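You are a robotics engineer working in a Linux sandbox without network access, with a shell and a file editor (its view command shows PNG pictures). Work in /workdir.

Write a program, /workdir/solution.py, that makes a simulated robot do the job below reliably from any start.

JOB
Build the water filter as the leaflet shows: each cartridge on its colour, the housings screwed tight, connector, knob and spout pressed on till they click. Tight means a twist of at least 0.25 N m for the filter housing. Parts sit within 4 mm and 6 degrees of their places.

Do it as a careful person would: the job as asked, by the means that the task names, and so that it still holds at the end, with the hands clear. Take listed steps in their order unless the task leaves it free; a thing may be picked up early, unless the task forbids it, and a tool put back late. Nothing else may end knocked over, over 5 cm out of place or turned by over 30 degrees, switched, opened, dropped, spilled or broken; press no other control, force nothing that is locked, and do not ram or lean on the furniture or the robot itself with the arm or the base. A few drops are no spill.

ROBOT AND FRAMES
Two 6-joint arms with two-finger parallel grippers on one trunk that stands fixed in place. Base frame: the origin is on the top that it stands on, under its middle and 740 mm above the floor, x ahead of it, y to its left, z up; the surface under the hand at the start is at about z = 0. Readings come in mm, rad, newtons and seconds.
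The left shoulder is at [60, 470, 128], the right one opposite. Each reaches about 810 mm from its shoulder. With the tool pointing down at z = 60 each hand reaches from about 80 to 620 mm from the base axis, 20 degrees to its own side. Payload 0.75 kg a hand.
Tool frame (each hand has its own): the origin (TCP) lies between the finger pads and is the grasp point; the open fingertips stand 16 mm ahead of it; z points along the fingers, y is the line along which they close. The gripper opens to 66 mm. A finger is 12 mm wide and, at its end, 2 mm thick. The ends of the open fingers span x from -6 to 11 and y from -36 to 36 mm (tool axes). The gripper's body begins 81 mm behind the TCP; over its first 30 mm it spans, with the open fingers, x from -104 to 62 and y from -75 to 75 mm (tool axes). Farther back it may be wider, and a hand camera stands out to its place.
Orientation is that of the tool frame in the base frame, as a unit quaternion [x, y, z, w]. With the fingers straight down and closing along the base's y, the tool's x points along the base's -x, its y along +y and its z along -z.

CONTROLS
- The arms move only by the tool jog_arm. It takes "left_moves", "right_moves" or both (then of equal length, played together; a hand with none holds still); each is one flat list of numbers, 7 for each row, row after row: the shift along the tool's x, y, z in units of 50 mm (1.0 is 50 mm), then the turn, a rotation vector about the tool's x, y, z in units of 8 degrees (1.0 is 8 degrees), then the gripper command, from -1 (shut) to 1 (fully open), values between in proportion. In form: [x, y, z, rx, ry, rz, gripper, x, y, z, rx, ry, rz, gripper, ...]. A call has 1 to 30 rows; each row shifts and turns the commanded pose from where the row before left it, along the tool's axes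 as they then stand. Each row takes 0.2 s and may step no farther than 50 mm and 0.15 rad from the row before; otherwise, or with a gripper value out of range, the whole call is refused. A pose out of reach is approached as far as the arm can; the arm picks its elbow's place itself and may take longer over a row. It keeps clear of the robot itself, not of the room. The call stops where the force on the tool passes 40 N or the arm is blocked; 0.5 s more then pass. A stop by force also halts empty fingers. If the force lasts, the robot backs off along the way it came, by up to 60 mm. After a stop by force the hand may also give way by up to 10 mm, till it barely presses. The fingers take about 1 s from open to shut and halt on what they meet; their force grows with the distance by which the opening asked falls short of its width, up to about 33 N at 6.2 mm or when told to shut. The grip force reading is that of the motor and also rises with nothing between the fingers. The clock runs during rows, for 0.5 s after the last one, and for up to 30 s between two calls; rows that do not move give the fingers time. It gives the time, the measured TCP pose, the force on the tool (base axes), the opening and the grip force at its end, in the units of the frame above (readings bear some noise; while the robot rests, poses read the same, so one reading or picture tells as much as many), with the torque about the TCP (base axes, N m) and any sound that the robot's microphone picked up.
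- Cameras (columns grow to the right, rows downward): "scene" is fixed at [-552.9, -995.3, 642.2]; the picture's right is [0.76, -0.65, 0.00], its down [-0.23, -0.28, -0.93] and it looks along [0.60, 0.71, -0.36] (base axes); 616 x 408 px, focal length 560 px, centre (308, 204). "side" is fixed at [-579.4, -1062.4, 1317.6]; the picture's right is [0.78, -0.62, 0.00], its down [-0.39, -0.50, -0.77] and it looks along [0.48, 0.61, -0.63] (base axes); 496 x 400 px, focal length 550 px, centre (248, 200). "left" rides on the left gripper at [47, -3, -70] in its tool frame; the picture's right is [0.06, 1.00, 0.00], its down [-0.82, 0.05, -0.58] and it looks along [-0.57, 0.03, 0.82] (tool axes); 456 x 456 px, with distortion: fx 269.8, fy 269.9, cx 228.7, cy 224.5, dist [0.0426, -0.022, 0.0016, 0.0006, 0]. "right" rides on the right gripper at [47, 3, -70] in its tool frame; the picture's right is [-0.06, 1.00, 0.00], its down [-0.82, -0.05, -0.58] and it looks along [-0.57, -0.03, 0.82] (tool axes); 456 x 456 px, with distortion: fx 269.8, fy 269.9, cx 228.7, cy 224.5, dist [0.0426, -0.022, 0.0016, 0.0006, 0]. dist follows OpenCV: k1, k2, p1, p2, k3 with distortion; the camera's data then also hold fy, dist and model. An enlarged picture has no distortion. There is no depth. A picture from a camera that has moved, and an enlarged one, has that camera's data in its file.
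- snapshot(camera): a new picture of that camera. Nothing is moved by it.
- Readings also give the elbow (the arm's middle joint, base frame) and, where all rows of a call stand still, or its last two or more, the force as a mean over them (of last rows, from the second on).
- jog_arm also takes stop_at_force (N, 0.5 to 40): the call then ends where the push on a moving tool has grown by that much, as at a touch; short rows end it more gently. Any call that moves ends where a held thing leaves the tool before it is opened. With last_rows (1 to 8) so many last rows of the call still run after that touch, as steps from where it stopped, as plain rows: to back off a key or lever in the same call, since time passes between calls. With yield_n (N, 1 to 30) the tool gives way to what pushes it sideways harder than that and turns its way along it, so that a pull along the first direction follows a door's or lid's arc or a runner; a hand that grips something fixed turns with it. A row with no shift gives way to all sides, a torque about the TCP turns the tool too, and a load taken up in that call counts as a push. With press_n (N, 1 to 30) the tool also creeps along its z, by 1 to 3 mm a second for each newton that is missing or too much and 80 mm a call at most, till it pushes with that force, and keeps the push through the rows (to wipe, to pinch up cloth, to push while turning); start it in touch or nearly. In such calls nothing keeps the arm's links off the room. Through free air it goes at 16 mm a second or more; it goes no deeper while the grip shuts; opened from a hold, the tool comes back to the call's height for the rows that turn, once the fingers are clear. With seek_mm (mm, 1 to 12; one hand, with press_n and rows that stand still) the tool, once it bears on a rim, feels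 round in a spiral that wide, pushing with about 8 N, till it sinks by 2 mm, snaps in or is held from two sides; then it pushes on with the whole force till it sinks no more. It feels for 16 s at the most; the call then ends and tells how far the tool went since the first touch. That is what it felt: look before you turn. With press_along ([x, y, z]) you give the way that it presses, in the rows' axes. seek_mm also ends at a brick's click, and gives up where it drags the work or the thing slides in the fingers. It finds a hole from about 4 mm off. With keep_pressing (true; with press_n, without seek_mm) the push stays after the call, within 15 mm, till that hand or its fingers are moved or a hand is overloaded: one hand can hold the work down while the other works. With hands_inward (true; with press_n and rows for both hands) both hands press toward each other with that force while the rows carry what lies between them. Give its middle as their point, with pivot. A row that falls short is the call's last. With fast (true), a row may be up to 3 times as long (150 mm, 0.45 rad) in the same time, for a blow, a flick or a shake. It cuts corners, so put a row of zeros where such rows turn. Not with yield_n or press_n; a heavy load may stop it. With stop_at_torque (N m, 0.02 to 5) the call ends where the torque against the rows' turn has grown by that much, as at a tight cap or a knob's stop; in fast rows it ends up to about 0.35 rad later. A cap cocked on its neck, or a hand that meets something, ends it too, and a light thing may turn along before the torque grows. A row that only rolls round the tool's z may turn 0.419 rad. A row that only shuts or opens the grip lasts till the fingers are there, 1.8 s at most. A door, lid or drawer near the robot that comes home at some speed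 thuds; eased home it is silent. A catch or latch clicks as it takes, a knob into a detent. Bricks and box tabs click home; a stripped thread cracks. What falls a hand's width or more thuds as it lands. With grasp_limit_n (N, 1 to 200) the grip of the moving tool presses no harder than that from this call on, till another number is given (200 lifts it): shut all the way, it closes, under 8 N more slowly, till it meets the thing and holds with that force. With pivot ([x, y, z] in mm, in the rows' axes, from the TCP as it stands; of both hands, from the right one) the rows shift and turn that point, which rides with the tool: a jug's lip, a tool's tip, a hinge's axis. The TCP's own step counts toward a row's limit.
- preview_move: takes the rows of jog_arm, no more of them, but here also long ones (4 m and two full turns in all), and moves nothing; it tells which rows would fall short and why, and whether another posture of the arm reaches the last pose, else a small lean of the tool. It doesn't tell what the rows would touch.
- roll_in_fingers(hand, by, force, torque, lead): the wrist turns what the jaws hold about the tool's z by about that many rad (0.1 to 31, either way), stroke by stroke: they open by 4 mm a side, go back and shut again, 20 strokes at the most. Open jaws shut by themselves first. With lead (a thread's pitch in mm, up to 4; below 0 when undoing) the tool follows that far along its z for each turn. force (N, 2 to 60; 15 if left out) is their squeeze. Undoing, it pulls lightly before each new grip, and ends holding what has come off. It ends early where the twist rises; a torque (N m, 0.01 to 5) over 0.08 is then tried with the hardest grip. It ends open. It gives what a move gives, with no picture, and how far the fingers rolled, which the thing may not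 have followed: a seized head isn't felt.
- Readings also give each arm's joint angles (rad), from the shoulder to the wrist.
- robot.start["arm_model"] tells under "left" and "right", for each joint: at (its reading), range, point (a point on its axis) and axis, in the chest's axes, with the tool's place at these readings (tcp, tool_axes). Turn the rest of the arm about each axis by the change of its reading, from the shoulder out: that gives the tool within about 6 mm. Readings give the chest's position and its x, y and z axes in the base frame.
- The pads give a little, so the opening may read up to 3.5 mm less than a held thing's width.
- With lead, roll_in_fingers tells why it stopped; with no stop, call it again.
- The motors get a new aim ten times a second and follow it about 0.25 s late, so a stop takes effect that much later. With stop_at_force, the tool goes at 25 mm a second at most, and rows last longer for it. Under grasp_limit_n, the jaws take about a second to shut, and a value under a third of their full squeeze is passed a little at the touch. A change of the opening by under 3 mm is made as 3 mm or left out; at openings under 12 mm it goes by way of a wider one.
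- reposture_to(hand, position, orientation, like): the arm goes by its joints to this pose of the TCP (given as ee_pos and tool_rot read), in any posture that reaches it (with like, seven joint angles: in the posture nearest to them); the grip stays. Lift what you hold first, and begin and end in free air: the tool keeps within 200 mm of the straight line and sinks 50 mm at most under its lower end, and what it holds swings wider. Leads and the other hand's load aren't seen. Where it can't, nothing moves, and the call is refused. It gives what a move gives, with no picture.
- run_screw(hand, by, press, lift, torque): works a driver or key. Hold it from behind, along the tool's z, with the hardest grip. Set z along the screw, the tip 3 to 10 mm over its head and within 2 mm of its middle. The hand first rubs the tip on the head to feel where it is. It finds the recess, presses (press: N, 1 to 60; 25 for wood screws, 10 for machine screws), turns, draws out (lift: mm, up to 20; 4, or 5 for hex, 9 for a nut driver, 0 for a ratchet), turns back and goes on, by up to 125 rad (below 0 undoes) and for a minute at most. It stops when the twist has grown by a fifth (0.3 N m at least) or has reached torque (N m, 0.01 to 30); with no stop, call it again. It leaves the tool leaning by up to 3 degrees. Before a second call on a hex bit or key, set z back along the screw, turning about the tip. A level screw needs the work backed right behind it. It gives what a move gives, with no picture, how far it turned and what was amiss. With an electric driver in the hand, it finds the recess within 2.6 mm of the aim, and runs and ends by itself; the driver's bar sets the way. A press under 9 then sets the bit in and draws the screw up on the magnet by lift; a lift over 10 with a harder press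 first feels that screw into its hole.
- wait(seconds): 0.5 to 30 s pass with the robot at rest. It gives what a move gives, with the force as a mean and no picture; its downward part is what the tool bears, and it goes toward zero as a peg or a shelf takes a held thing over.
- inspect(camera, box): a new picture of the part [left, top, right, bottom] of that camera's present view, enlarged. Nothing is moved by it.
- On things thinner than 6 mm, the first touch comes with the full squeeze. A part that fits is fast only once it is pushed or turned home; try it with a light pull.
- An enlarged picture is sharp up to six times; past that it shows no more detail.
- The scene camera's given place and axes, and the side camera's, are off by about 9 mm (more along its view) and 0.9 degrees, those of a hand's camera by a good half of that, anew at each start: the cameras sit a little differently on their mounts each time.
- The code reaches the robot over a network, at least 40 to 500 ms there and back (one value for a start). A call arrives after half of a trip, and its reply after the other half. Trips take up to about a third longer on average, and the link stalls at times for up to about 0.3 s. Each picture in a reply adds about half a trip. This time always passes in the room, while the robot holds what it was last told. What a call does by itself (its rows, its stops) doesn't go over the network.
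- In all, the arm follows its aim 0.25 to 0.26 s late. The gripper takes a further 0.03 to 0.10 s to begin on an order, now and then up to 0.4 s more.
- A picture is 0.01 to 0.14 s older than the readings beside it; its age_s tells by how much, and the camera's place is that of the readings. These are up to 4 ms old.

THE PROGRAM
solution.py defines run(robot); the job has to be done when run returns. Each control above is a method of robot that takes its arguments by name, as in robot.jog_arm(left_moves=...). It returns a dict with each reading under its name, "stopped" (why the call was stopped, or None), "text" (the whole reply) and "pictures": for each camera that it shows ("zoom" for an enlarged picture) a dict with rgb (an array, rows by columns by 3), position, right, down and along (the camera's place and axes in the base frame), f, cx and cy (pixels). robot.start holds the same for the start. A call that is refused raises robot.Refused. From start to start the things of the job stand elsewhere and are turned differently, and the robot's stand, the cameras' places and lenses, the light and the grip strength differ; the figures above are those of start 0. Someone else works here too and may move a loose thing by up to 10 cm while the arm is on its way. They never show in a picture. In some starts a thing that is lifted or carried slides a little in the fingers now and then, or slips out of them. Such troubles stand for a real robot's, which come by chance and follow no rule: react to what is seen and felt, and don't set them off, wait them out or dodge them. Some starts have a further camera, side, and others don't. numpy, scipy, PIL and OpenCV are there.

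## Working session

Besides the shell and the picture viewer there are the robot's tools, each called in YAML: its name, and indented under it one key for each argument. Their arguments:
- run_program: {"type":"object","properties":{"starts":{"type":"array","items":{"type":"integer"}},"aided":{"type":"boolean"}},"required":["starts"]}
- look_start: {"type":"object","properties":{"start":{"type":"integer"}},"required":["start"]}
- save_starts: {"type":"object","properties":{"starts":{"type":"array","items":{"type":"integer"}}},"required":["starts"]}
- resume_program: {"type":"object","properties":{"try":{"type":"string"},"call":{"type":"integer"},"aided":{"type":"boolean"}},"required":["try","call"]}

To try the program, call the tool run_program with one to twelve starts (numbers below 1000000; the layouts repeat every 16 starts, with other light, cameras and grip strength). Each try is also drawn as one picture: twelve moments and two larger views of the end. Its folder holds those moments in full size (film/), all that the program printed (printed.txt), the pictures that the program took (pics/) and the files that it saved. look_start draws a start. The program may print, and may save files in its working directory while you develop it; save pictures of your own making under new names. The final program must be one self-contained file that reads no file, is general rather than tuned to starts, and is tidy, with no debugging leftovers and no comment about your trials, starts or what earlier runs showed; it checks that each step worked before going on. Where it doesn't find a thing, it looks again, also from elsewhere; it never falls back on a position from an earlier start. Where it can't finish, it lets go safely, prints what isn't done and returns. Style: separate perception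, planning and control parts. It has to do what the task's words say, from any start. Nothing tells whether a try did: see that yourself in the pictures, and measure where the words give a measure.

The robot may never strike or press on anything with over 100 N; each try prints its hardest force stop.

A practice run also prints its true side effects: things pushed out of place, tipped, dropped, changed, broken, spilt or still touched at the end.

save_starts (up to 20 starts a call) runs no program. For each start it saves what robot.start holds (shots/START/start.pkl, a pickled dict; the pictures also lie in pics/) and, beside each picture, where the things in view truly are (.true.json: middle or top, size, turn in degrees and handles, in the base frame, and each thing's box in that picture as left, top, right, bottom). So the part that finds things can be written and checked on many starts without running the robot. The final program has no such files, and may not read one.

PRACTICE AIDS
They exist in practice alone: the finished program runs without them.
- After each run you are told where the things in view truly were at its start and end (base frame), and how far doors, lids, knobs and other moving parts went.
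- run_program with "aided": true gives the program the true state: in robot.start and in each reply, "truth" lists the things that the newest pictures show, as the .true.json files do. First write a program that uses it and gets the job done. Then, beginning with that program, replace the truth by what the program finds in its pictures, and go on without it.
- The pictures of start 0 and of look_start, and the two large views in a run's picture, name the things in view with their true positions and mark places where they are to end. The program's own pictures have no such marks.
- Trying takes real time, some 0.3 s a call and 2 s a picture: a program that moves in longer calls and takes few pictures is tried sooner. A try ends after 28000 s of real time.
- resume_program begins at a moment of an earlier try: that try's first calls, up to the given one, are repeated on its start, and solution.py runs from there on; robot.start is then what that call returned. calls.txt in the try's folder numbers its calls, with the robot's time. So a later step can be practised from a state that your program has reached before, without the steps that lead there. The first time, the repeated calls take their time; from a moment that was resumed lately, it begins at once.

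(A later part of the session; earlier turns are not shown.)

run_program:
  starts: [32,33,34,36,37,38,39,41,42,43,44,47]
  aided: true

```text
start 32: the program ran to its end; ended at 1681 s after 1274 calls; force stops 0; side effects: none; picture: runs/039_start32/film.png
truly, at the start (base frame, mm): filter base middle [147.0, 206.0, 29.0], turned 28.0 degrees; sealing ring middle [269.0, 399.0, 17.0], turned -91.0 degrees; sediment cartridge middle [238.0, 536.0, 48.0], turned 106.0 degrees; sealing ring middle [359.0, 397.0, 17.0], turned -91.0 degrees; carbon cartridge middle [190.0, 375.0, 48.0], turned -101.0 degrees; sealing ring middle [449.0, 395.0, 17.0], turned -91.0 degrees; mineral cartridge middle [499.0, 523.0, 48.0], turned 85.0 degrees; filter housing middle [141.0, -276.0, 28.0], turned 56.0 degrees; filter housing middle [233.0, 10.0, 28.0], turned 174.0 degrees; filter housing middle [308.0, -140.0, 28.0], turned 174.0 degrees; hose connector middle [466.0, 70.0, 10.0], turned 80.0 degrees; flow knob middle [130.0, -153.0, 11.0], turned -31.0 degrees; filter spout middle [430.0, -269.0, 85.0], turned -19.0 degrees; valve shroud middle [370.0, -495.0, 14.0], turned -90.0 degrees; valve shroud middle [370.0, -400.0, 14.0], turned -90.0 degrees; blue cross handle middle [265.0, -505.0, 14.0], turned -30.0 degrees
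truly, at the end (base frame, mm): filter base middle [145.0, 208.0, 29.0], turned 27.0 degrees; sealing ring middle [203.0, 237.0, 37.0], turned 88.0 degrees; sediment cartridge middle [52.0, 161.0, 82.0], turned -78.0 degrees; sealing ring middle [51.0, 160.0, 37.0], turned -79.0 degrees; carbon cartridge middle [127.0, 200.0, 82.0], turned 121.0 degrees; sealing ring middle [126.0, 199.0, 37.0], turned -65.0 degrees; mineral cartridge middle [202.0, 238.0, 82.0], turned -69.0 degrees; filter housing middle [346.0, -72.0, 28.0], turned -147.0 degrees; filter housing middle [127.0, 199.0, 90.0], turned -70.0 degrees; filter housing middle [51.0, 161.0, 90.0], turned -94.0 degrees; hose connector middle [466.0, 70.0, 10.0], turned 80.0 degrees; flow knob middle [130.0, -153.0, 11.0], turned -31.0 degrees; filter spout middle [430.0, -269.0, 85.0], turned -19.0 degrees; blue cross handle middle [265.0, -505.0, 14.0], turned -30.0 degrees; valve shroud middle [370.0, -495.0, 14.0], turned -90.0 degrees; red cross handle middle [265.0, -405.0, 14.0], turned -70.0 degrees
filter housing: it can't be made out over its place
filter housing: the base isn't to be seen
filter housing: it doesn't pass over the cartridge
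filter housing: it doesn't pass over the cartridge
filter housing: it doesn't pass over the cartridge
filter housing: it doesn't pass over the cartridge
filter housing: it doesn't pass over the cartridge
filter housing: it doesn't pass over the cartridge
filter housing: it has gone from its place
GIVEN UP the filter housing didn't get into its place call 1273

start 33: the program ran to its end; ended at 504 s after 328 calls; force stops 0; side effects: none; picture: runs/039_start33/film.png
truly, at the start (base frame, mm): filter base middle [295.0, -50.0, 29.0], turned -90.0 degrees; sealing ring middle [172.0, 287.0, 17.0], turned -105.0 degrees; sediment cartridge middle [437.0, 168.0, 48.0], turned 62.0 degrees; sealing ring middle [259.0, 264.0, 17.0], turned -105.0 degrees; carbon cartridge middle [199.0, 410.0, 48.0], turned -20.0 degrees; sealing ring middle [345.0, 240.0, 17.0], turned -105.0 degrees; mineral cartridge middle [162.0, 17.0, 48.0], turned 79.0 degrees; filter housing middle [411.0, -209.0, 28.0], turned 127.0 degrees; filter housing middle [100.0, -170.0, 28.0], turned 165.0 degrees; filter housing middle [513.0, -409.0, 28.0], turned -176.0 degrees; hose connector middle [260.0, -320.0, 10.0], turned 161.0 degrees; flow knob middle [155.0, -328.0, 11.0], turned 45.0 degrees; filter spout middle [384.0, -392.0, 85.0], turned -25.0 degrees; spout holder middle [355.0, -363.0, 13.0], turned -85.0 degrees; valve shroud middle [370.0, -600.0, 14.0], turned -90.0 degrees; red cross handle middle [265.0, -605.0, 14.0], turned -70.0 degrees
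truly, at the end (base frame, mm): filter base middle [295.0, -50.0, 29.0], turned -90.0 degrees; sealing ring middle [294.0, -29.0, 50.0], turned -147.0 degrees; sediment cartridge middle [437.0, 168.0, 48.0], turned 62.0 degrees; sealing ring middle [295.0, -30.0, 42.0], turned 58.0 degrees; carbon cartridge middle [199.0, 410.0, 48.0], turned -20.0 degrees; sealing ring middle [296.0, -30.0, 37.0], turned 59.0 degrees; mineral cartridge middle [162.0, 17.0, 48.0], turned 79.0 degrees; filter housing middle [411.0, -209.0, 28.0], turned 127.0 degrees; filter housing middle [100.0, -170.0, 28.0], turned 165.0 degrees; filter housing middle [513.0, -409.0, 28.0], turned -176.0 degrees; hose connector middle [260.0, -320.0, 10.0], turned 161.0 degrees; flow knob middle [155.0, -328.0, 11.0], turned 45.0 degrees; filter spout middle [384.0, -392.0, 85.0], turned -25.0 degrees; red cross handle middle [265.0, -605.0, 14.0], turned -70.0 degrees; blue cross handle middle [265.0, -705.0, 14.0], turned -30.0 degrees; valve shroud middle [370.0, -600.0, 14.0], turned -90.0 degrees
sealing ring: the arm is at the end of its reach
sealing ring: the arm is at the end of its reach
sealing ring: the arm is at the end of its reach
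sealing ring: there is none to be seen
sealing ring: there is none to be seen
sealing ring: there is none to be seen
sealing ring: there is none to be seen
GIVEN UP the sealing ring didn't get into its place call 327

start 34: the program ran to its end; ended at 1383 s after 976 calls; force stops 0; side effects: none; picture: runs/039_start34/film.png
truly, at the start (base frame, mm): filter base middle [305.0, 135.0, 29.0], turned -91.0 degrees; sealing ring middle [254.0, 406.0, 17.0], turned -91.0 degrees; sediment cartridge middle [433.0, 301.0, 48.0], turned 149.0 degrees; sealing ring middle [344.0, 404.0, 17.0], turned -91.0 degrees; carbon cartridge middle [136.0, 337.0, 48.0], turned -63.0 degrees; sealing ring middle [434.0, 403.0, 17.0], turned -91.0 degrees; mineral cartridge middle [295.0, 511.0, 48.0], turned 149.0 degrees; filter housing middle [90.0, -292.0, 28.0], turned -5.0 degrees; filter housing middle [252.0, -118.0, 28.0], turned 179.0 degrees; filter housing middle [441.0, 132.0, 28.0], turned 58.0 degrees; hose connector middle [456.0, -20.0, 10.0], turned 131.0 degrees; flow knob middle [114.0, -72.0, 11.0], turned -108.0 degrees; filter spout middle [356.0, -307.0, 85.0], turned -37.0 degrees; valve shroud middle [370.0, -495.0, 14.0], turned -90.0 degrees; valve shroud middle [370.0, -400.0, 14.0], turned -90.0 degrees; blue cross handle middle [265.0, -505.0, 14.0], turned -30.0 degrees
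truly, at the end (base frame, mm): filter base middle [304.0, 136.0, 29.0], turned -90.0 degrees; sealing ring middle [304.0, 155.0, 37.0], turned 134.0 degrees; sediment cartridge middle [305.0, 241.0, 82.0], turned 157.0 degrees; sealing ring middle [306.0, 241.0, 37.0], turned -112.0 degrees; carbon cartridge middle [304.0, 156.0, 82.0], turned -168.0 degrees; sealing ring middle [303.0, 72.0, 37.0], turned 111.0 degrees; mineral cartridge middle [304.0, 72.0, 82.0], turned -32.0 degrees; filter housing middle [304.0, 71.0, 90.0], turned -176.0 degrees; filter housing middle [305.0, 241.0, 90.0], turned 38.0 degrees; filter housing middle [304.0, 156.0, 90.0], turned 174.0 degrees; hose connector middle [306.0, 303.0, 61.0], turned 73.0 degrees; flow knob middle [279.0, 1.0, 51.0], turned -91.0 degrees; filter spout middle [292.0, -22.0, 116.0], turned -97.0 degrees; blue cross handle middle [265.0, -505.0, 14.0], turned -30.0 degrees; valve shroud middle [370.0, -495.0, 14.0], turned -90.0 degrees; valve shroud middle [370.0, -400.0, 14.0], turned -90.0 degrees
hose connector: it has gone from its place
DONE calls 975 real 1959

start 36: the program ran to its end; ended at 384 s after 246 calls; force stops 0; side effects: none; picture: runs/039_start36/film.png
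truly, at the start (base frame, mm): filter base middle [229.0, 16.0, 29.0], turned -92.0 degrees; sealing ring middle [139.0, 297.0, 17.0], turned -90.0 degrees; sediment cartridge middle [286.0, 429.0, 48.0], turned -148.0 degrees; sealing ring middle [229.0, 296.0, 17.0], turned -90.0 degrees; carbon cartridge middle [373.0, 195.0, 48.0], turned 48.0 degrees; sealing ring middle [319.0, 295.0, 17.0], turned -90.0 degrees; mineral cartridge middle [347.0, 105.0, 48.0], turned 16.0 degrees; filter housing middle [227.0, -268.0, 28.0], turned -24.0 degrees; filter housing middle [243.0, -390.0, 28.0], turned 167.0 degrees; filter housing middle [79.0, -208.0, 28.0], turned 142.0 degrees; hose connector middle [325.0, -49.0, 10.0], turned -135.0 degrees; flow knob middle [324.0, -129.0, 11.0], turned -109.0 degrees; filter spout middle [421.0, -422.0, 85.0], turned -45.0 degrees; spout holder middle [403.0, -385.0, 13.0], turned -105.0 degrees; ribbed board middle [229.0, 296.0, 7.0], turned -90.0 degrees; filter leaflet middle [559.0, -51.0, 133.0], turned -92.0 degrees
truly, at the end (base frame, mm): filter base middle [229.0, 16.0, 29.0], turned -92.0 degrees; sealing ring middle [231.0, 36.0, 37.0], turned -66.0 degrees; sediment cartridge middle [286.0, 429.0, 48.0], turned -148.0 degrees; sealing ring middle [230.0, 36.0, 42.0], turned 14.0 degrees; carbon cartridge middle [373.0, 195.0, 48.0], turned 48.0 degrees; sealing ring middle [233.0, 121.0, 37.0], turned -166.0 degrees; mineral cartridge middle [347.0, 105.0, 48.0], turned 16.0 degrees; filter housing middle [227.0, -268.0, 28.0], turned -24.0 degrees; filter housing middle [243.0, -390.0, 28.0], turned 167.0 degrees; filter housing middle [79.0, -208.0, 28.0], turned 142.0 degrees; hose connector middle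 [325.0, -49.0, 10.0], turned -135.0 degrees; flow knob middle [324.0, -129.0, 11.0], turned -109.0 degrees; filter spout middle [421.0, -422.0, 85.0], turned -45.0 degrees; blue cross handle middle [215.0, -655.0, 14.0], turned -30.0 degrees; valve shroud middle [320.0, -645.0, 14.0], turned -90.0 degrees; red cross handle middle [215.0, -555.0, 14.0], turned -70.0 degrees
sealing ring: no hand can take the sealing ring to its place
sealing ring: no hand can take the sealing ring to its place
sealing ring: no hand can take the sealing ring to its place
sealing ring: no hand can take the sealing ring to its place
sealing ring: no hand can take the sealing ring to its place
sealing ring: no hand can take the sealing ring to its place
sealing ring: no hand can take the sealing ring to its place
GIVEN UP the sealing ring didn't get into its place call 245

start 37: the program ran to its end; ended at 1819 s after 1412 calls; force stops 0; side effects: none; picture: runs/039_start37/film.png
truly, at the start (base frame, mm): filter base middle [238.0, 85.0, 29.0], turned 48.0 degrees; sealing ring middle [262.0, 341.0, 17.0], turned -98.0 degrees; sediment cartridge middle [210.0, 469.0, 48.0], turned 15.0 degrees; sealing ring middle [351.0, 328.0, 17.0], turned -98.0 degrees; carbon cartridge middle [460.0, 81.0, 48.0], turned 82.0 degrees; sealing ring middle [440.0, 315.0, 17.0], turned -98.0 degrees; mineral cartridge middle [148.0, 316.0, 48.0], turned 38.0 degrees; filter housing middle [247.0, -386.0, 28.0], turned -150.0 degrees; filter housing middle [384.0, -185.0, 28.0], turned 20.0 degrees; filter housing middle [189.0, -168.0, 28.0], turned -96.0 degrees; hose connector middle [460.0, -311.0, 10.0], turned -59.0 degrees; flow knob middle [468.0, -381.0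, 11.0], turned -42.0 degrees; filter spout middle [322.0, -324.0, 85.0], turned -30.0 degrees; ribbed board middle [351.0, 328.0, 7.0], turned -98.0 degrees; spout holder middle [295.0, -292.0, 13.0], turned -89.0 degrees; filter leaflet middle [611.0, 47.0, 133.0], turned -91.0 degrees
truly, at the end (base frame, mm): filter base middle [238.0, 82.0, 29.0], turned 48.0 degrees; sealing ring middle [225.0, 67.0, 37.0], turned 116.0 degrees; sediment cartridge middle [167.0, 4.0, 82.0], turned -28.0 degrees; sealing ring middle [282.0, 131.0, 37.0], turned -180.0 degrees; carbon cartridge middle [225.0, 67.0, 82.0], turned 99.0 degrees; sealing ring middle [168.0, 4.0, 37.0], turned -113.0 degrees; mineral cartridge middle [282.0, 131.0, 82.0], turned 86.0 degrees; filter housing middle [224.0, 67.0, 90.0], turned -16.0 degrees; filter housing middle [281.0, 131.0, 90.0], turned -79.0 degrees; filter housing middle [168.0, 4.0, 90.0], turned -64.0 degrees; hose connector middle [126.0, -42.0, 61.0], turned -61.0 degrees; flow knob middle [346.0, 167.0, 51.0], turned -132.0 degrees; filter spout middle [322.0, -324.0, 85.0], turned -30.0 degrees; blue cross handle middle [265.0, -605.0, 14.0], turned -30.0 degrees; red cross handle middle [265.0, -505.0, 14.0], turned -70.0 degrees; valve shroud middle [370.0, -595.0, 14.0], turned -90.0 degrees
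filter housing: it doesn't go into its place
filter housing: it has gone from its place
filter housing: it doesn't go into its place
filter spout: it has gone from its place
filter spout: it has gone from its place
filter spout: it has gone from its place
filter spout: it has gone from its place
filter spout: it has gone from its place
filter spout: it has gone from its place
filter spout: it has gone from its place
GIVEN UP the filter spout didn't get into its place call 1411

start 38: the program ran to its end; ended at 373 s after 236 calls; force stops 0; side effects: none; picture: runs/039_start38/film.png
truly, at the start (base frame, mm): filter base middle [312.0, 49.0, 29.0], turned -94.0 degrees; sealing ring middle [270.0, 300.0, 17.0], turned -91.0 degrees; sediment cartridge middle [180.0, 370.0, 48.0], turned -119.0 degrees; sealing ring middle [360.0, 299.0, 17.0], turned -91.0 degrees; carbon cartridge middle [307.0, 398.0, 48.0], turned -52.0 degrees; sealing ring middle [450.0, 298.0, 17.0], turned -91.0 degrees; mineral cartridge middle [374.0, 434.0, 48.0], turned 59.0 degrees; filter housing middle [106.0, -252.0, 28.0], turned -17.0 degrees; filter housing middle [141.0, -47.0, 28.0], turned -105.0 degrees; filter housing middle [428.0, -298.0, 28.0], turned 29.0 degrees; hose connector middle [353.0, -232.0, 10.0], turned 2.0 degrees; flow knob middle [431.0, 37.0, 11.0], turned 101.0 degrees; filter spout middle [319.0, -308.0, 85.0], turned -35.0 degrees; spout holder middle [295.0, -274.0, 13.0], turned -95.0 degrees; ribbed board middle [360.0, 299.0, 7.0], turned -91.0 degrees; filter leaflet middle [606.0, 91.0, 133.0], turned -89.0 degrees
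truly, at the end (base frame, mm): filter base middle [312.0, 49.0, 29.0], turned -94.0 degrees; sealing ring middle [319.0, 153.0, 37.0], turned 89.0 degrees; sediment cartridge middle [180.0, 370.0, 48.0], turned -119.0 degrees; sealing ring middle [313.0, 68.0, 37.0], turned -64.0 degrees; carbon cartridge middle [307.0, 398.0, 48.0], turned -52.0 degrees; sealing ring middle [308.0, -16.0, 44.0], turned -109.0 degrees; mineral cartridge middle [374.0, 434.0, 48.0], turned 59.0 degrees; filter housing middle [106.0, -252.0, 28.0], turned -17.0 degrees; filter housing middle [141.0, -47.0, 28.0], turned -105.0 degrees; filter housing middle [428.0, -298.0, 28.0], turned 29.0 degrees; hose connector middle [353.0, -232.0, 10.0], turned 2.0 degrees; flow knob middle [431.0, 37.0, 11.0], turned 101.0 degrees; filter spout middle [319.0, -308.0, 85.0], turned -35.0 degrees; blue cross handle middle [265.0, -605.0, 14.0], turned -30.0 degrees; valve shroud middle [370.0, -595.0, 14.0], turned -90.0 degrees; red cross handle middle [265.0, -505.0, 14.0], turned -70.0 degrees
sealing ring: no hand can take the sealing ring to its place
sealing ring: no hand can take the sealing ring to its place
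sealing ring: no hand can take the sealing ring to its place
sealing ring: no hand can take the sealing ring to its place
sealing ring: no hand can take the sealing ring to its place
sealing ring: no hand can take the sealing ring to its place
GIVEN UP the sealing ring didn't get into its place call 235

start 39: the program ran to its end; ended at 335 s after 243 calls; force stops 0; side effects: none; picture: runs/039_start39/film.png
truly, at the start (base frame, mm): filter base middle [277.0, 73.0, 29.0], turned -91.0 degrees; sealing ring middle [219.0, 320.0, 17.0], turned -88.0 degrees; sediment cartridge middle [426.0, 185.0, 48.0], turned -62.0 degrees; sealing ring middle [309.0, 323.0, 17.0], turned -88.0 degrees; carbon cartridge middle [325.0, 453.0, 48.0], turned -66.0 degrees; sealing ring middle [399.0, 326.0, 17.0], turned -88.0 degrees; mineral cartridge middle [239.0, 400.0, 48.0], turned -166.0 degrees; filter housing middle [392.0, -128.0, 28.0], turned 56.0 degrees; filter housing middle [384.0, 61.0, 28.0], turned -81.0 degrees; filter housing middle [529.0, -132.0, 28.0], turned 171.0 degrees; hose connector middle [372.0, -202.0, 10.0], turned 150.0 degrees; flow knob middle [192.0, -323.0, 11.0], turned 2.0 degrees; filter spout middle [379.0, -327.0, 85.0], turned -34.0 degrees; ribbed board middle [309.0, 323.0, 7.0], turned -88.0 degrees; spout holder middle [354.0, -294.0, 13.0], turned -93.0 degrees; filter leaflet middle [578.0, 163.0, 133.0], turned -92.0 degrees
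truly, at the end (base frame, mm): filter base middle [277.0, 73.0, 29.0], turned -91.0 degrees; sealing ring middle [279.0, 178.0, 37.0], turned 59.0 degrees; sediment cartridge middle [426.0, 185.0, 48.0], turned -62.0 degrees; sealing ring middle [277.0, 93.0, 42.0], turned 17.0 degrees; carbon cartridge middle [325.0, 453.0, 48.0], turned -66.0 degrees; sealing ring middle [277.0, 92.0, 37.0], turned -64.0 degrees; mineral cartridge middle [239.0, 400.0, 48.0], turned -166.0 degrees; filter housing middle [392.0, -128.0, 28.0], turned 56.0 degrees; filter housing middle [384.0, 61.0, 28.0], turned -81.0 degrees; filter housing middle [529.0, -132.0, 28.0], turned 171.0 degrees; hose connector middle [372.0, -202.0, 10.0], turned 150.0 degrees; flow knob middle [192.0, -323.0, 11.0], turned 2.0 degrees; filter spout middle [379.0, -327.0, 85.0], turned -34.0 degrees; blue cross handle middle [265.0, -605.0, 14.0], turned -30.0 degrees; valve shroud middle [370.0, -595.0, 14.0], turned -90.0 degrees; red cross handle middle [265.0, -505.0, 14.0], turned -70.0 degrees
sealing ring: no hand can take the sealing ring to its place
sealing ring: no hand can take the sealing ring to its place
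sealing ring: no hand can take the sealing ring to its place
sealing ring: no hand can take the sealing ring to its place
sealing ring: no hand can take the sealing ring to its place
sealing ring: no hand can take the sealing ring to its place
sealing ring: no hand can take the sealing ring to its place
GIVEN UP the sealing ring didn't get into its place call 242

start 41: the program ran to its end; ended at 369 s after 266 calls; force stops 0; side effects: none; picture: runs/039_start41/film.png
truly, at the start (base frame, mm): filter base middle [211.0, 67.0, 29.0], turned -121.0 degrees; sealing ring middle [226.0, 325.0, 17.0], turned -85.0 degrees; sediment cartridge middle [528.0, 416.0, 48.0], turned -67.0 degrees; sealing ring middle [316.0, 333.0, 17.0], turned -85.0 degrees; carbon cartridge middle [418.0, 424.0, 48.0], turned 58.0 degrees; sealing ring middle [406.0, 340.0, 17.0], turned -85.0 degrees; mineral cartridge middle [293.0, 453.0, 48.0], turned -151.0 degrees; filter housing middle [387.0, -414.0, 28.0], turned 156.0 degrees; filter housing middle [201.0, -201.0, 28.0], turned 132.0 degrees; filter housing middle [165.0, -336.0, 28.0], turned 130.0 degrees; hose connector middle [491.0, -270.0, 10.0], turned 76.0 degrees; flow knob middle [444.0, -29.0, 11.0], turned -30.0 degrees; filter spout middle [385.0, -317.0, 85.0], turned -22.0 degrees; filter leaflet middle [594.0, 25.0, 133.0], turned -88.0 degrees; spout holder middle [354.0, -289.0, 13.0], turned -82.0 degrees; ribbed board middle [316.0, 333.0, 7.0], turned -85.0 degrees
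truly, at the end (base frame, mm): filter base middle [211.0, 67.0, 29.0], turned -121.0 degrees; sealing ring middle [222.0, 85.0, 42.0], turned 171.0 degrees; sediment cartridge middle [528.0, 416.0, 48.0], turned -67.0 degrees; sealing ring middle [222.0, 84.0, 47.0], turned 125.0 degrees; carbon cartridge middle [418.0, 424.0, 48.0], turned 58.0 degrees; sealing ring middle [221.0, 84.0, 37.0], turned -69.0 degrees; mineral cartridge middle [293.0, 453.0, 48.0], turned -151.0 degrees; filter housing middle [387.0, -414.0, 28.0], turned 156.0 degrees; filter housing middle [201.0, -201.0, 28.0], turned 132.0 degrees; filter housing middle [165.0, -336.0, 28.0], turned 130.0 degrees; hose connector middle [491.0, -270.0, 10.0], turned 76.0 degrees; flow knob middle [444.0, -29.0, 11.0], turned -30.0 degrees; filter spout middle [385.0, -317.0, 85.0], turned -22.0 degrees; blue cross handle middle [265.0, -605.0, 14.0], turned -30.0 degrees; red cross handle middle [265.0, -505.0, 14.0], turned -70.0 degrees; valve shroud middle [370.0, -595.0, 14.0], turned -90.0 degrees
sealing ring: the fingers didn't close on it
sealing ring: no hand can take the sealing ring to its place
sealing ring: no hand can take the sealing ring to its place
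sealing ring: no hand can take the sealing ring to its place
GIVEN UP the sealing ring didn't get into its place call 265

start 42: the program ran to its end; ended at 956 s after 635 calls; force stops 0; side effects: none; picture: runs/039_start42/film.png
truly, at the start (base frame, mm): filter base middle [283.0, 106.0, 29.0], turned -85.0 degrees; sealing ring middle [252.0, 359.0, 17.0], turned -92.0 degrees; sediment cartridge middle [306.0, 529.0, 48.0], turned 147.0 degrees; sealing ring middle [342.0, 356.0, 17.0], turned -92.0 degrees; carbon cartridge middle [586.0, 433.0, 48.0], turned -3.0 degrees; sealing ring middle [431.0, 352.0, 17.0], turned -92.0 degrees; mineral cartridge middle [67.0, 217.0, 48.0], turned -164.0 degrees; filter housing middle [274.0, -211.0, 28.0], turned 100.0 degrees; filter housing middle [450.0, -45.0, 28.0], turned -145.0 degrees; filter housing middle [447.0, 68.0, 28.0], turned 100.0 degrees; hose connector middle [178.0, -82.0, 10.0], turned 112.0 degrees; flow knob middle [86.0, -191.0, 11.0], turned 26.0 degrees; filter spout middle [491.0, -248.0, 85.0], turned -24.0 degrees; ribbed board middle [342.0, 356.0, 7.0], turned -92.0 degrees; spout holder middle [461.0, -219.0, 13.0], turned -84.0 degrees; filter leaflet middle [609.0, 100.0, 133.0], turned -90.0 degrees
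truly, at the end (base frame, mm): filter base middle [283.0, 107.0, 29.0], turned -85.0 degrees; sealing ring middle [288.0, 42.0, 37.0], turned -107.0 degrees; sediment cartridge middle [275.0, 211.0, 82.0], turned 18.0 degrees; sealing ring middle [274.0, 211.0, 37.0], turned -60.0 degrees; carbon cartridge middle [282.0, 126.0, 82.0], turned -85.0 degrees; sealing ring middle [280.0, 126.0, 37.0], turned -64.0 degrees; mineral cartridge middle [290.0, 42.0, 82.0], turned -122.0 degrees; filter housing middle [274.0, -211.0, 28.0], turned 100.0 degrees; filter housing middle [450.0, -45.0, 28.0], turned -145.0 degrees; filter housing middle [281.0, 127.0, 90.0], turned 178.0 degrees; hose connector middle [178.0, -82.0, 10.0], turned 112.0 degrees; flow knob middle [86.0, -191.0, 11.0], turned 26.0 degrees; filter spout middle [491.0, -248.0, 85.0], turned -24.0 degrees; blue cross handle middle [265.0, -555.0, 14.0], turned -30.0 degrees; valve shroud middle [370.0, -545.0, 14.0], turned -90.0 degrees; red cross handle middle [265.0, -455.0, 14.0], turned -70.0 degrees
mineral cartridge: the left arm stopped: stopped in row 1 (left hand):
filter housing: it has gone from its place
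filter housing: it has gone from its place
filter housing: it has gone from its place
filter housing: it has gone from its place
filter housing: it has gone from its place
filter housing: it has gone from its place
filter housing: it has gone from its place
GIVEN UP the filter housing didn't get into its place call 633

start 43: the program ran to its end; ended at 1817 s after 1654 calls; force stops 0; side effects: none; picture: runs/039_start43/film.png
truly, at the start (base frame, mm): filter base middle [372.0, 157.0, 29.0], turned 80.0 degrees; sealing ring middle [231.0, 420.0, 17.0], turned -94.0 degrees; sediment cartridge middle [524.0, 461.0, 48.0], turned -3.0 degrees; sealing ring middle [321.0, 414.0, 17.0], turned -94.0 degrees; carbon cartridge middle [243.0, 506.0, 48.0], turned -24.0 degrees; sealing ring middle [411.0, 407.0, 17.0], turned -94.0 degrees; mineral cartridge middle [171.0, 609.0, 48.0], turned -3.0 degrees; filter housing middle [207.0, -228.0, 28.0], turned -13.0 degrees; filter housing middle [209.0, -90.0, 28.0], turned 122.0 degrees; filter housing middle [332.0, -118.0, 28.0], turned 147.0 degrees; hose connector middle [137.0, -266.0, 10.0], turned -141.0 degrees; flow knob middle [177.0, 118.0, 11.0], turned 31.0 degrees; filter spout middle [404.0, -296.0, 85.0], turned -33.0 degrees; ribbed board middle [321.0, 414.0, 7.0], turned -94.0 degrees; spout holder middle [378.0, -263.0, 13.0], turned -93.0 degrees; filter leaflet middle [605.0, 143.0, 133.0], turned -90.0 degrees
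truly, at the end (base frame, mm): filter base middle [370.0, 158.0, 29.0], turned 80.0 degrees; sealing ring middle [352.0, 54.0, 37.0], turned -148.0 degrees; sediment cartridge middle [350.0, 55.0, 82.0], turned -87.0 degrees; sealing ring middle [381.0, 223.0, 37.0], turned -136.0 degrees; carbon cartridge middle [367.0, 138.0, 82.0], turned 176.0 degrees; sealing ring middle [367.0, 139.0, 37.0], turned 121.0 degrees; mineral cartridge middle [381.0, 222.0, 82.0], turned -14.0 degrees; filter housing middle [351.0, 55.0, 90.0], turned 118.0 degrees; filter housing middle [366.0, 138.0, 90.0], turned 160.0 degrees; filter housing middle [381.0, 222.0, 90.0], turned 56.0 degrees; hose connector middle [339.0, -6.0, 61.0], turned -96.0 degrees; flow knob middle [418.0, 286.0, 51.0], turned -40.0 degrees; filter spout middle [411.0, 318.0, 116.0], turned 84.0 degrees; blue cross handle middle [265.0, -505.0, 14.0], turned -30.0 degrees; valve shroud middle [370.0, -495.0, 14.0], turned -90.0 degrees; red cross handle middle [265.0, -405.0, 14.0], turned -70.0 degrees
sealing ring: the arm is at the end of its reach
sealing ring: the arm is at the end of its reach
hose connector: the arm doesn't follow its aim
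hose connector: the arm doesn't follow its aim
hose connector: the arm doesn't follow its aim
hose connector: the arm doesn't follow its aim
filter spout: it can't be made out over its place
filter spout: it has gone from its place
DONE calls 1653 real 2500

start 44: the program ran to its end; ended at 1225 s after 1025 calls; force stops 0; side effects: none; picture: runs/039_start44/film.png
truly, at the start (base frame, mm): filter base middle [127.0, 200.0, 29.0], turned 23.0 degrees; sealing ring middle [279.0, 456.0, 17.0], turned -92.0 degrees; sediment cartridge middle [444.0, 588.0, 48.0], turned 143.0 degrees; sealing ring middle [369.0, 453.0, 17.0], turned -92.0 degrees; carbon cartridge middle [195.0, 539.0, 48.0], turned -59.0 degrees; sealing ring middle [459.0, 449.0, 17.0], turned -92.0 degrees; mineral cartridge middle [182.0, 399.0, 48.0], turned 154.0 degrees; filter housing middle [201.0, -14.0, 51.0], turned -76.0 degrees; filter housing middle [517.0, -124.0, 28.0], turned 83.0 degrees; filter housing middle [393.0, 116.0, 28.0], turned -176.0 degrees; hose connector middle [160.0, -58.0, 10.0], turned 21.0 degrees; flow knob middle [92.0, 29.0, 11.0], turned 36.0 degrees; filter spout middle [355.0, -88.0, 85.0], turned -41.0 degrees; valve shroud middle [320.0, -445.0, 14.0], turned -90.0 degrees; valve shroud middle [320.0, -350.0, 14.0], turned -90.0 degrees; ribbed board middle [369.0, 453.0, 7.0], turned -92.0 degrees
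truly, at the end (base frame, mm): filter base middle [127.0, 201.0, 29.0], turned 23.0 degrees; sealing ring middle [186.0, 226.0, 37.0], turned -72.0 degrees; sediment cartridge middle [30.0, 160.0, 82.0], turned 91.0 degrees; sealing ring middle [29.0, 161.0, 37.0], turned -113.0 degrees; carbon cartridge middle [108.0, 193.0, 82.0], turned 174.0 degrees; sealing ring middle [107.0, 192.0, 37.0], turned -67.0 degrees; mineral cartridge middle [186.0, 225.0, 82.0], turned 147.0 degrees; filter housing middle [108.0, 193.0, 90.0], turned -45.0 degrees; filter housing middle [186.0, 226.0, 90.0], turned 19.0 degrees; filter housing middle [30.0, 160.0, 90.0], turned 0.0 degrees; hose connector middle [-28.0, 136.0, 61.0], turned -67.0 degrees; flow knob middle [260.0, 231.0, 51.0], turned 14.0 degrees; filter spout middle [326.0, -251.0, 8.0], turned 146.0 degrees; valve shroud middle [320.0, -445.0, 14.0], turned -90.0 degrees; ribbed board middle [363.0, 453.0, 7.0], turned -92.0 degrees; tap leaflet middle [559.0, -690.0, 133.0], turned -90.0 degrees
filter spout: it has gone from its place
filter spout: it has gone from its place
filter spout: no hand can take the filter spout to its place
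filter spout: no hand can take the filter spout to its place
filter spout: no hand can take the filter spout to its place
filter spout: no hand can take the filter spout to its place
filter spout: no hand can take the filter spout to its place
GIVEN UP the filter spout didn't get into its place call 1024

start 47: the program ran to its end; ended at 1209 s after 1118 calls; force stops 0; side effects: none; picture: runs/039_start47/film.png
truly, at the start (base frame, mm): filter base middle [183.0, 61.0, 29.0], turned 91.0 degrees; sealing ring middle [195.0, 366.0, 17.0], turned -100.0 degrees; sediment cartridge middle [343.0, 201.0, 48.0], turned -149.0 degrees; sealing ring middle [284.0, 350.0, 17.0], turned -100.0 degrees; carbon cartridge middle [545.0, 422.0, 48.0], turned 83.0 degrees; sealing ring middle [372.0, 333.0, 17.0], turned -100.0 degrees; mineral cartridge middle [379.0, 127.0, 48.0], turned 124.0 degrees; filter housing middle [53.0, -208.0, 28.0], turned -158.0 degrees; filter housing middle [273.0, -271.0, 28.0], turned -36.0 degrees; filter housing middle [96.0, -317.0, 28.0], turned -19.0 degrees; hose connector middle [495.0, -216.0, 10.0], turned 145.0 degrees; flow knob middle [331.0, -115.0, 11.0], turned 158.0 degrees; filter spout middle [422.0, -285.0, 85.0], turned -39.0 degrees; spout holder middle [400.0, -250.0, 13.0], turned -99.0 degrees; ribbed board middle [284.0, 350.0, 7.0], turned -100.0 degrees; filter leaflet middle [602.0, 128.0, 133.0], turned -92.0 degrees
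truly, at the end (base frame, mm): filter base middle [183.0, 61.0, 29.0], turned 91.0 degrees; sealing ring middle [182.0, 127.0, 37.0], turned -21.0 degrees; sediment cartridge middle [186.0, -43.0, 82.0], turned 153.0 degrees; sealing ring middle [186.0, -43.0, 37.0], turned 130.0 degrees; carbon cartridge middle [184.0, 42.0, 82.0], turned 24.0 degrees; sealing ring middle [184.0, 40.0, 37.0], turned -68.0 degrees; mineral cartridge middle [182.0, 127.0, 82.0], turned 169.0 degrees; filter housing middle [186.0, -43.0, 90.0], turned -80.0 degrees; filter housing middle [184.0, 41.0, 90.0], turned -23.0 degrees; filter housing middle [96.0, -317.0, 28.0], turned -19.0 degrees; hose connector middle [495.0, -216.0, 10.0], turned 145.0 degrees; flow knob middle [331.0, -115.0, 11.0], turned 158.0 degrees; filter spout middle [422.0, -285.0, 85.0], turned -39.0 degrees; blue cross handle middle [265.0, -605.0, 14.0], turned -30.0 degrees; valve shroud middle [370.0, -595.0, 14.0], turned -90.0 degrees; red cross handle middle [265.0, -505.0, 14.0], turned -70.0 degrees
sealing ring: the arm is at the end of its reach
filter housing: the arm doesn't follow its aim
filter housing: the arm doesn't follow its aim
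filter housing: the arm is at the end of its reach
filter housing: the arm is at the end of its reach
filter housing: the arm doesn't follow its aim
filter housing: the arm is at the end of its reach
filter housing: the arm is at the end of its reach
GIVEN UP the filter housing didn't get into its place call 1116
```

```bash
cd /workdir; for s in 32 33 34 36 37 38 39 41 42 43 44 47; do echo "== $s"; grep -a "^!" runs/039_start$s/trace.txt | awk '/STEP 3 /{exit} {print}' | grep -a "seated\|surveyed" | cut -c4-170; done; grep -ah "picked" runs/039_start*/trace.txt | awk '{print $NF}' | sort -n | awk '{printf "%d ",$1}' | tr ' ' '\n' | uniq -c | tr '\n' ' '
```

```text
== 32
urveyed 448s missing [] base [151.1 207.5] 27
 seated #35 True 0.72 vs 0.51 [-0.3 -0.4 -3. ] [-0.4 -0.5 -0. ] TRUE [128. 197.  37.] y-64 t0 z[34.0, 39.0]
 seated #40 True 0.73 vs 0.45 [-0.7 -0.5 -1.7] [ 0.1  0.2 -0. ] TRUE [ 53. 157.  37.] y-78 t0 z[34.0, 39.0]
 seated #45 True 0.82 vs 0.39 [ 0.2 -1.  -3.2] [ 0.2 -1.2 -0. ] TRUE [205. 236.  37.] y88 t0 z[34.0, 39.0]
== 33
urveyed 399s missing [] base [292.1 -49.4] -90
== 34
urveyed 403s missing [] base [313.1 127.5] -91
 seated #35 True 0.80 vs 0.66 [ 0.9  0.1 -2. ] [-1.2 -0.3  0. ] TRUE [305. 154.  37.] y134 t0 z[34.0, 39.0]
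 seated #40 True 0.82 vs 0.42 [ 0.   1.  -1.9] [-0.  -1.2  0. ] TRUE [308. 239.  37.] y-112 t0 z[34.0, 39.0]
 seated #45 False 0.67 vs 0.48 [-0.2  0.1 -2.6] [-2.4  5.7 -0. ] TRUE [304.  70.  37.] y111 t0 z[34.0, 39.0]
 seated #46 True 0.79 vs 0.34 [ 0.2  0.3 -1.4] [-1.3  1.9  0. ] TRUE [304.  70.  37.] y111 t0 z[34.0, 39.0]
== 36
urveyed 391s missing [] base [229.5  17.4] -92
 seated #35 False 0.54 vs 0.67 [ 0.4 -0.2  8.7] [17.8 14.5 -0.8] TRUE [229.  36.  46.] y-63 t19 z[32.0, 60.0]
 seated #36 False 0.83 vs 0.82 [1.1 0.2 6.6] [13.6 12.  -0. ] TRUE [229.  36.  46.] y-63 t19 z[32.0, 60.0]
 seated #41 True 0.85 vs 0.81 [-0.3  1.1  1.4] [-0.2 -0.6 -0. ] TRUE [231.  36.  37.] y-66 t0 z[34.0, 39.0]
 seated #46 True 0.80 vs 0.47 [ 0.2  0.7 -2.2] [-0.6 -3.1 -0. ] TRUE [233. 121.  37.] y-166 t0 z[34.0, 39.0]
== 37
urveyed 330s missing [] base [237.8  86.3] 48
 seated #35 True 0.80 vs 0.60 [ 0.5 -0.9 -1.8] [ 0.4 -1.5 -0. ] TRUE [225.  70.  37.] y116 t0 z[34.0, 39.0]
 seated #40 True 0.77 vs 0.57 [-0.4 -0.7 -2.6] [-0.5 -0.3  0. ] TRUE [168.   7.  37.] y-113 t0 z[34.0, 39.0]
 seated #45 True 0.81 vs 0.77 [ 0.9 -0.2 -2.1] [ 0.1 -0.8  0. ] TRUE [282. 134.  37.] y180 t0 z[34.0, 39.0]
== 38
urveyed 391s missing [] base [313.5  47.7] -94
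 seated #35 True 0.79 vs 0.36 [ 0.9 -0.2 -2. ] [-0.6  0.4  0. ] TRUE [313.  68.  37.] y-64 t0 z[34.0, 39.0]
 seated #40 True 0.76 vs 0.34 [ 1.  -0.6 -2.2] [-0.2  0.5  0. ] TRUE [319. 153.  37.] y89 t0 z[34.0, 39.0]
 seated #45 False 0.86 vs 0.85 [ 0.3 -0.   6. ] [-2.3 -8.   0. ] TRUE [308. -16.  44.] y-109 t14 z[35.0, 54.0]
 seated #46 False 0.79 vs 0.48 [-1.2  0.7  4.5] [ -3.6 -12.4  -0. ] TRUE [308. -16.  44.] y-109 t14 z[35.0, 54.0]
== 39
urveyed 329s missing [] base [279.2  70.6] -91
 seated #35 False 0.86 vs 0.87 [0.4 0.4 6. ] [ 4.5 -3.9 -0. ] TRUE [277.  93.  44.] y-64 t16 z[34.0, 55.0]
 seated #36 False 0.55 vs 0.82 [-0.  0.  8.] [  4.7 -13.8  -1. ] TRUE [277.  93.  44.] y-64 t16 z[34.0, 55.0]
 seated #41 True 0.78 vs 0.76 [0.7 0.4 1. ] [-2.1 -0.1 -0. ] TRUE [277.  92.  37.] y-64 t0 z[34.0, 39.0]
 seated #46 True 0.80 vs 0.32 [-0.2  0.9 -1.6] [ 0.5 -2.3  0. ] TRUE [279. 178.  37.] y59 t0 z[34.0, 39.0]
== 41
urveyed 374s missing [] base [210.9  67.3] -120
 seated #35 False 0.84 vs 0.81 [0.7 0.2 5. ] [-5.5 -9.  -0. ] TRUE [222.  84.  44.] y-68 t13 z[34.0, 54.0]
 seated #36 False 0.87 vs 0.85 [1.  0.7 4.7] [ -5.9 -10.5   0. ] TRUE [222.  84.  44.] y-68 t13 z[34.0, 54.0]
 seated #41 False 0.75 vs 0.69 [-0.1 -1.   7.2] [-2.   2.9  0. ] TRUE [221.  84.  37.] y-69 t0 z[34.0, 39.0]
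 seated #42 False 0.82 vs 0.51 [-1.3 -1.3  5.3] [2.2 4.4 0. ] TRUE [221.  84.  37.] y-69 t0 z[34.0, 39.0]
 seated #47 False 0.00 vs 0.67 [-0.4  0.1 10.7] [-4.7  2.3 -0. ] TRUE [221.  84.  37.] y-69 t0 z[34.0, 39.0]
 seated #48 False 0.00 vs 0.71 [-1.  -0.8 12.5] [-5.8  1.6 -0. ] TRUE [221.  84.  37.] y-69 t0 z[34.0, 39.0]
== 42
urveyed 371s missing [] base [284.5 105.7] -85
 seated #35 True 0.79 vs 0.56 [ 0.5 -0.7 -1.8] [-0.8  0.6  0. ] TRUE [281. 126.  37.] y-64 t0 z[34.0, 39.0]
 seated #40 True 0.82 vs 0.50 [ 0.7  0.  -2.5] [-1.3 -0.3  0. ] TRUE [274. 211.  37.] y-60 t0 z[34.0, 39.0]
 seated #45 True 0.74 vs 0.52 [ 0.2 -0.8 -2. ] [-1.   1.4  0. ] TRUE [288.  42.  37.] y-107 t0 z[34.0, 39.0]
== 43
urveyed 395s missing [] base [375.3 155.3] 80
 seated #35 True 0.81 vs 0.66 [ 0.2 -1.1 -3. ] [-0.5 -0.9  0. ] TRUE [369. 138.  37.] y122 t0 z[34.0, 39.0]
 seated #44 True 0.81 vs 0.48 [-0.2 -1.4 -2.5] [-0.1  0.4  0. ] TRUE [355.  53.  37.] y-147 t0 z[34.0, 39.0]
 seated #49 True 0.84 vs 0.50 [-0.3  0.4 -3. ] [ 0.4 -3.   0. ] TRUE [383. 222.  37.] y-136 t0 z[34.0, 39.0]
== 44
urveyed 438s missing [] base [129.2 200.7] 23
 seated #35 True 0.74 vs 0.52 [-1.  -0.6 -1.8] [0.6 0.1 0. ] TRUE [108. 191.  37.] y-67 t0 z[34.0, 39.0]
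 seated #40 True 0.75 vs 0.53 [-1.2  0.5 -2.6] [ 0.2  0.7 -0. ] TRUE [ 30. 159.  37.] y-112 t0 z[34.0, 39.0]
 seated #45 True 0.76 vs 0.46 [-0.1 -0.1 -2.9] [3.9 2.7 0. ] TRUE [186. 226.  37.] y-72 t0 z[34.0, 39.0]
== 47
urveyed 459s missing [] base [176.6  58.6] 91
 seated #35 True 0.81 vs 0.74 [-0.2 -0.2 -1.6] [-1.3  0.2  0. ] TRUE [184.  40.  37.] y-68 t0 z[34.0, 39.0]
 seated #42 True 0.77 vs 0.45 [ 0.5 -0.3 -1.9] [ 0.1 -3.3 -0. ] TRUE [186. -43.  37.] y130 t0 z[34.0, 39.0]
 seated #47 True 0.80 vs 0.48 [ 0.3 -0.4 -3. ] [ 1.2 -4.2 -0. ] TRUE [181. 127.  37.] y-21 t0 z[34.0, 39.0]
     18 28      15 29       1 30       2 31      34 32      33 33 
```

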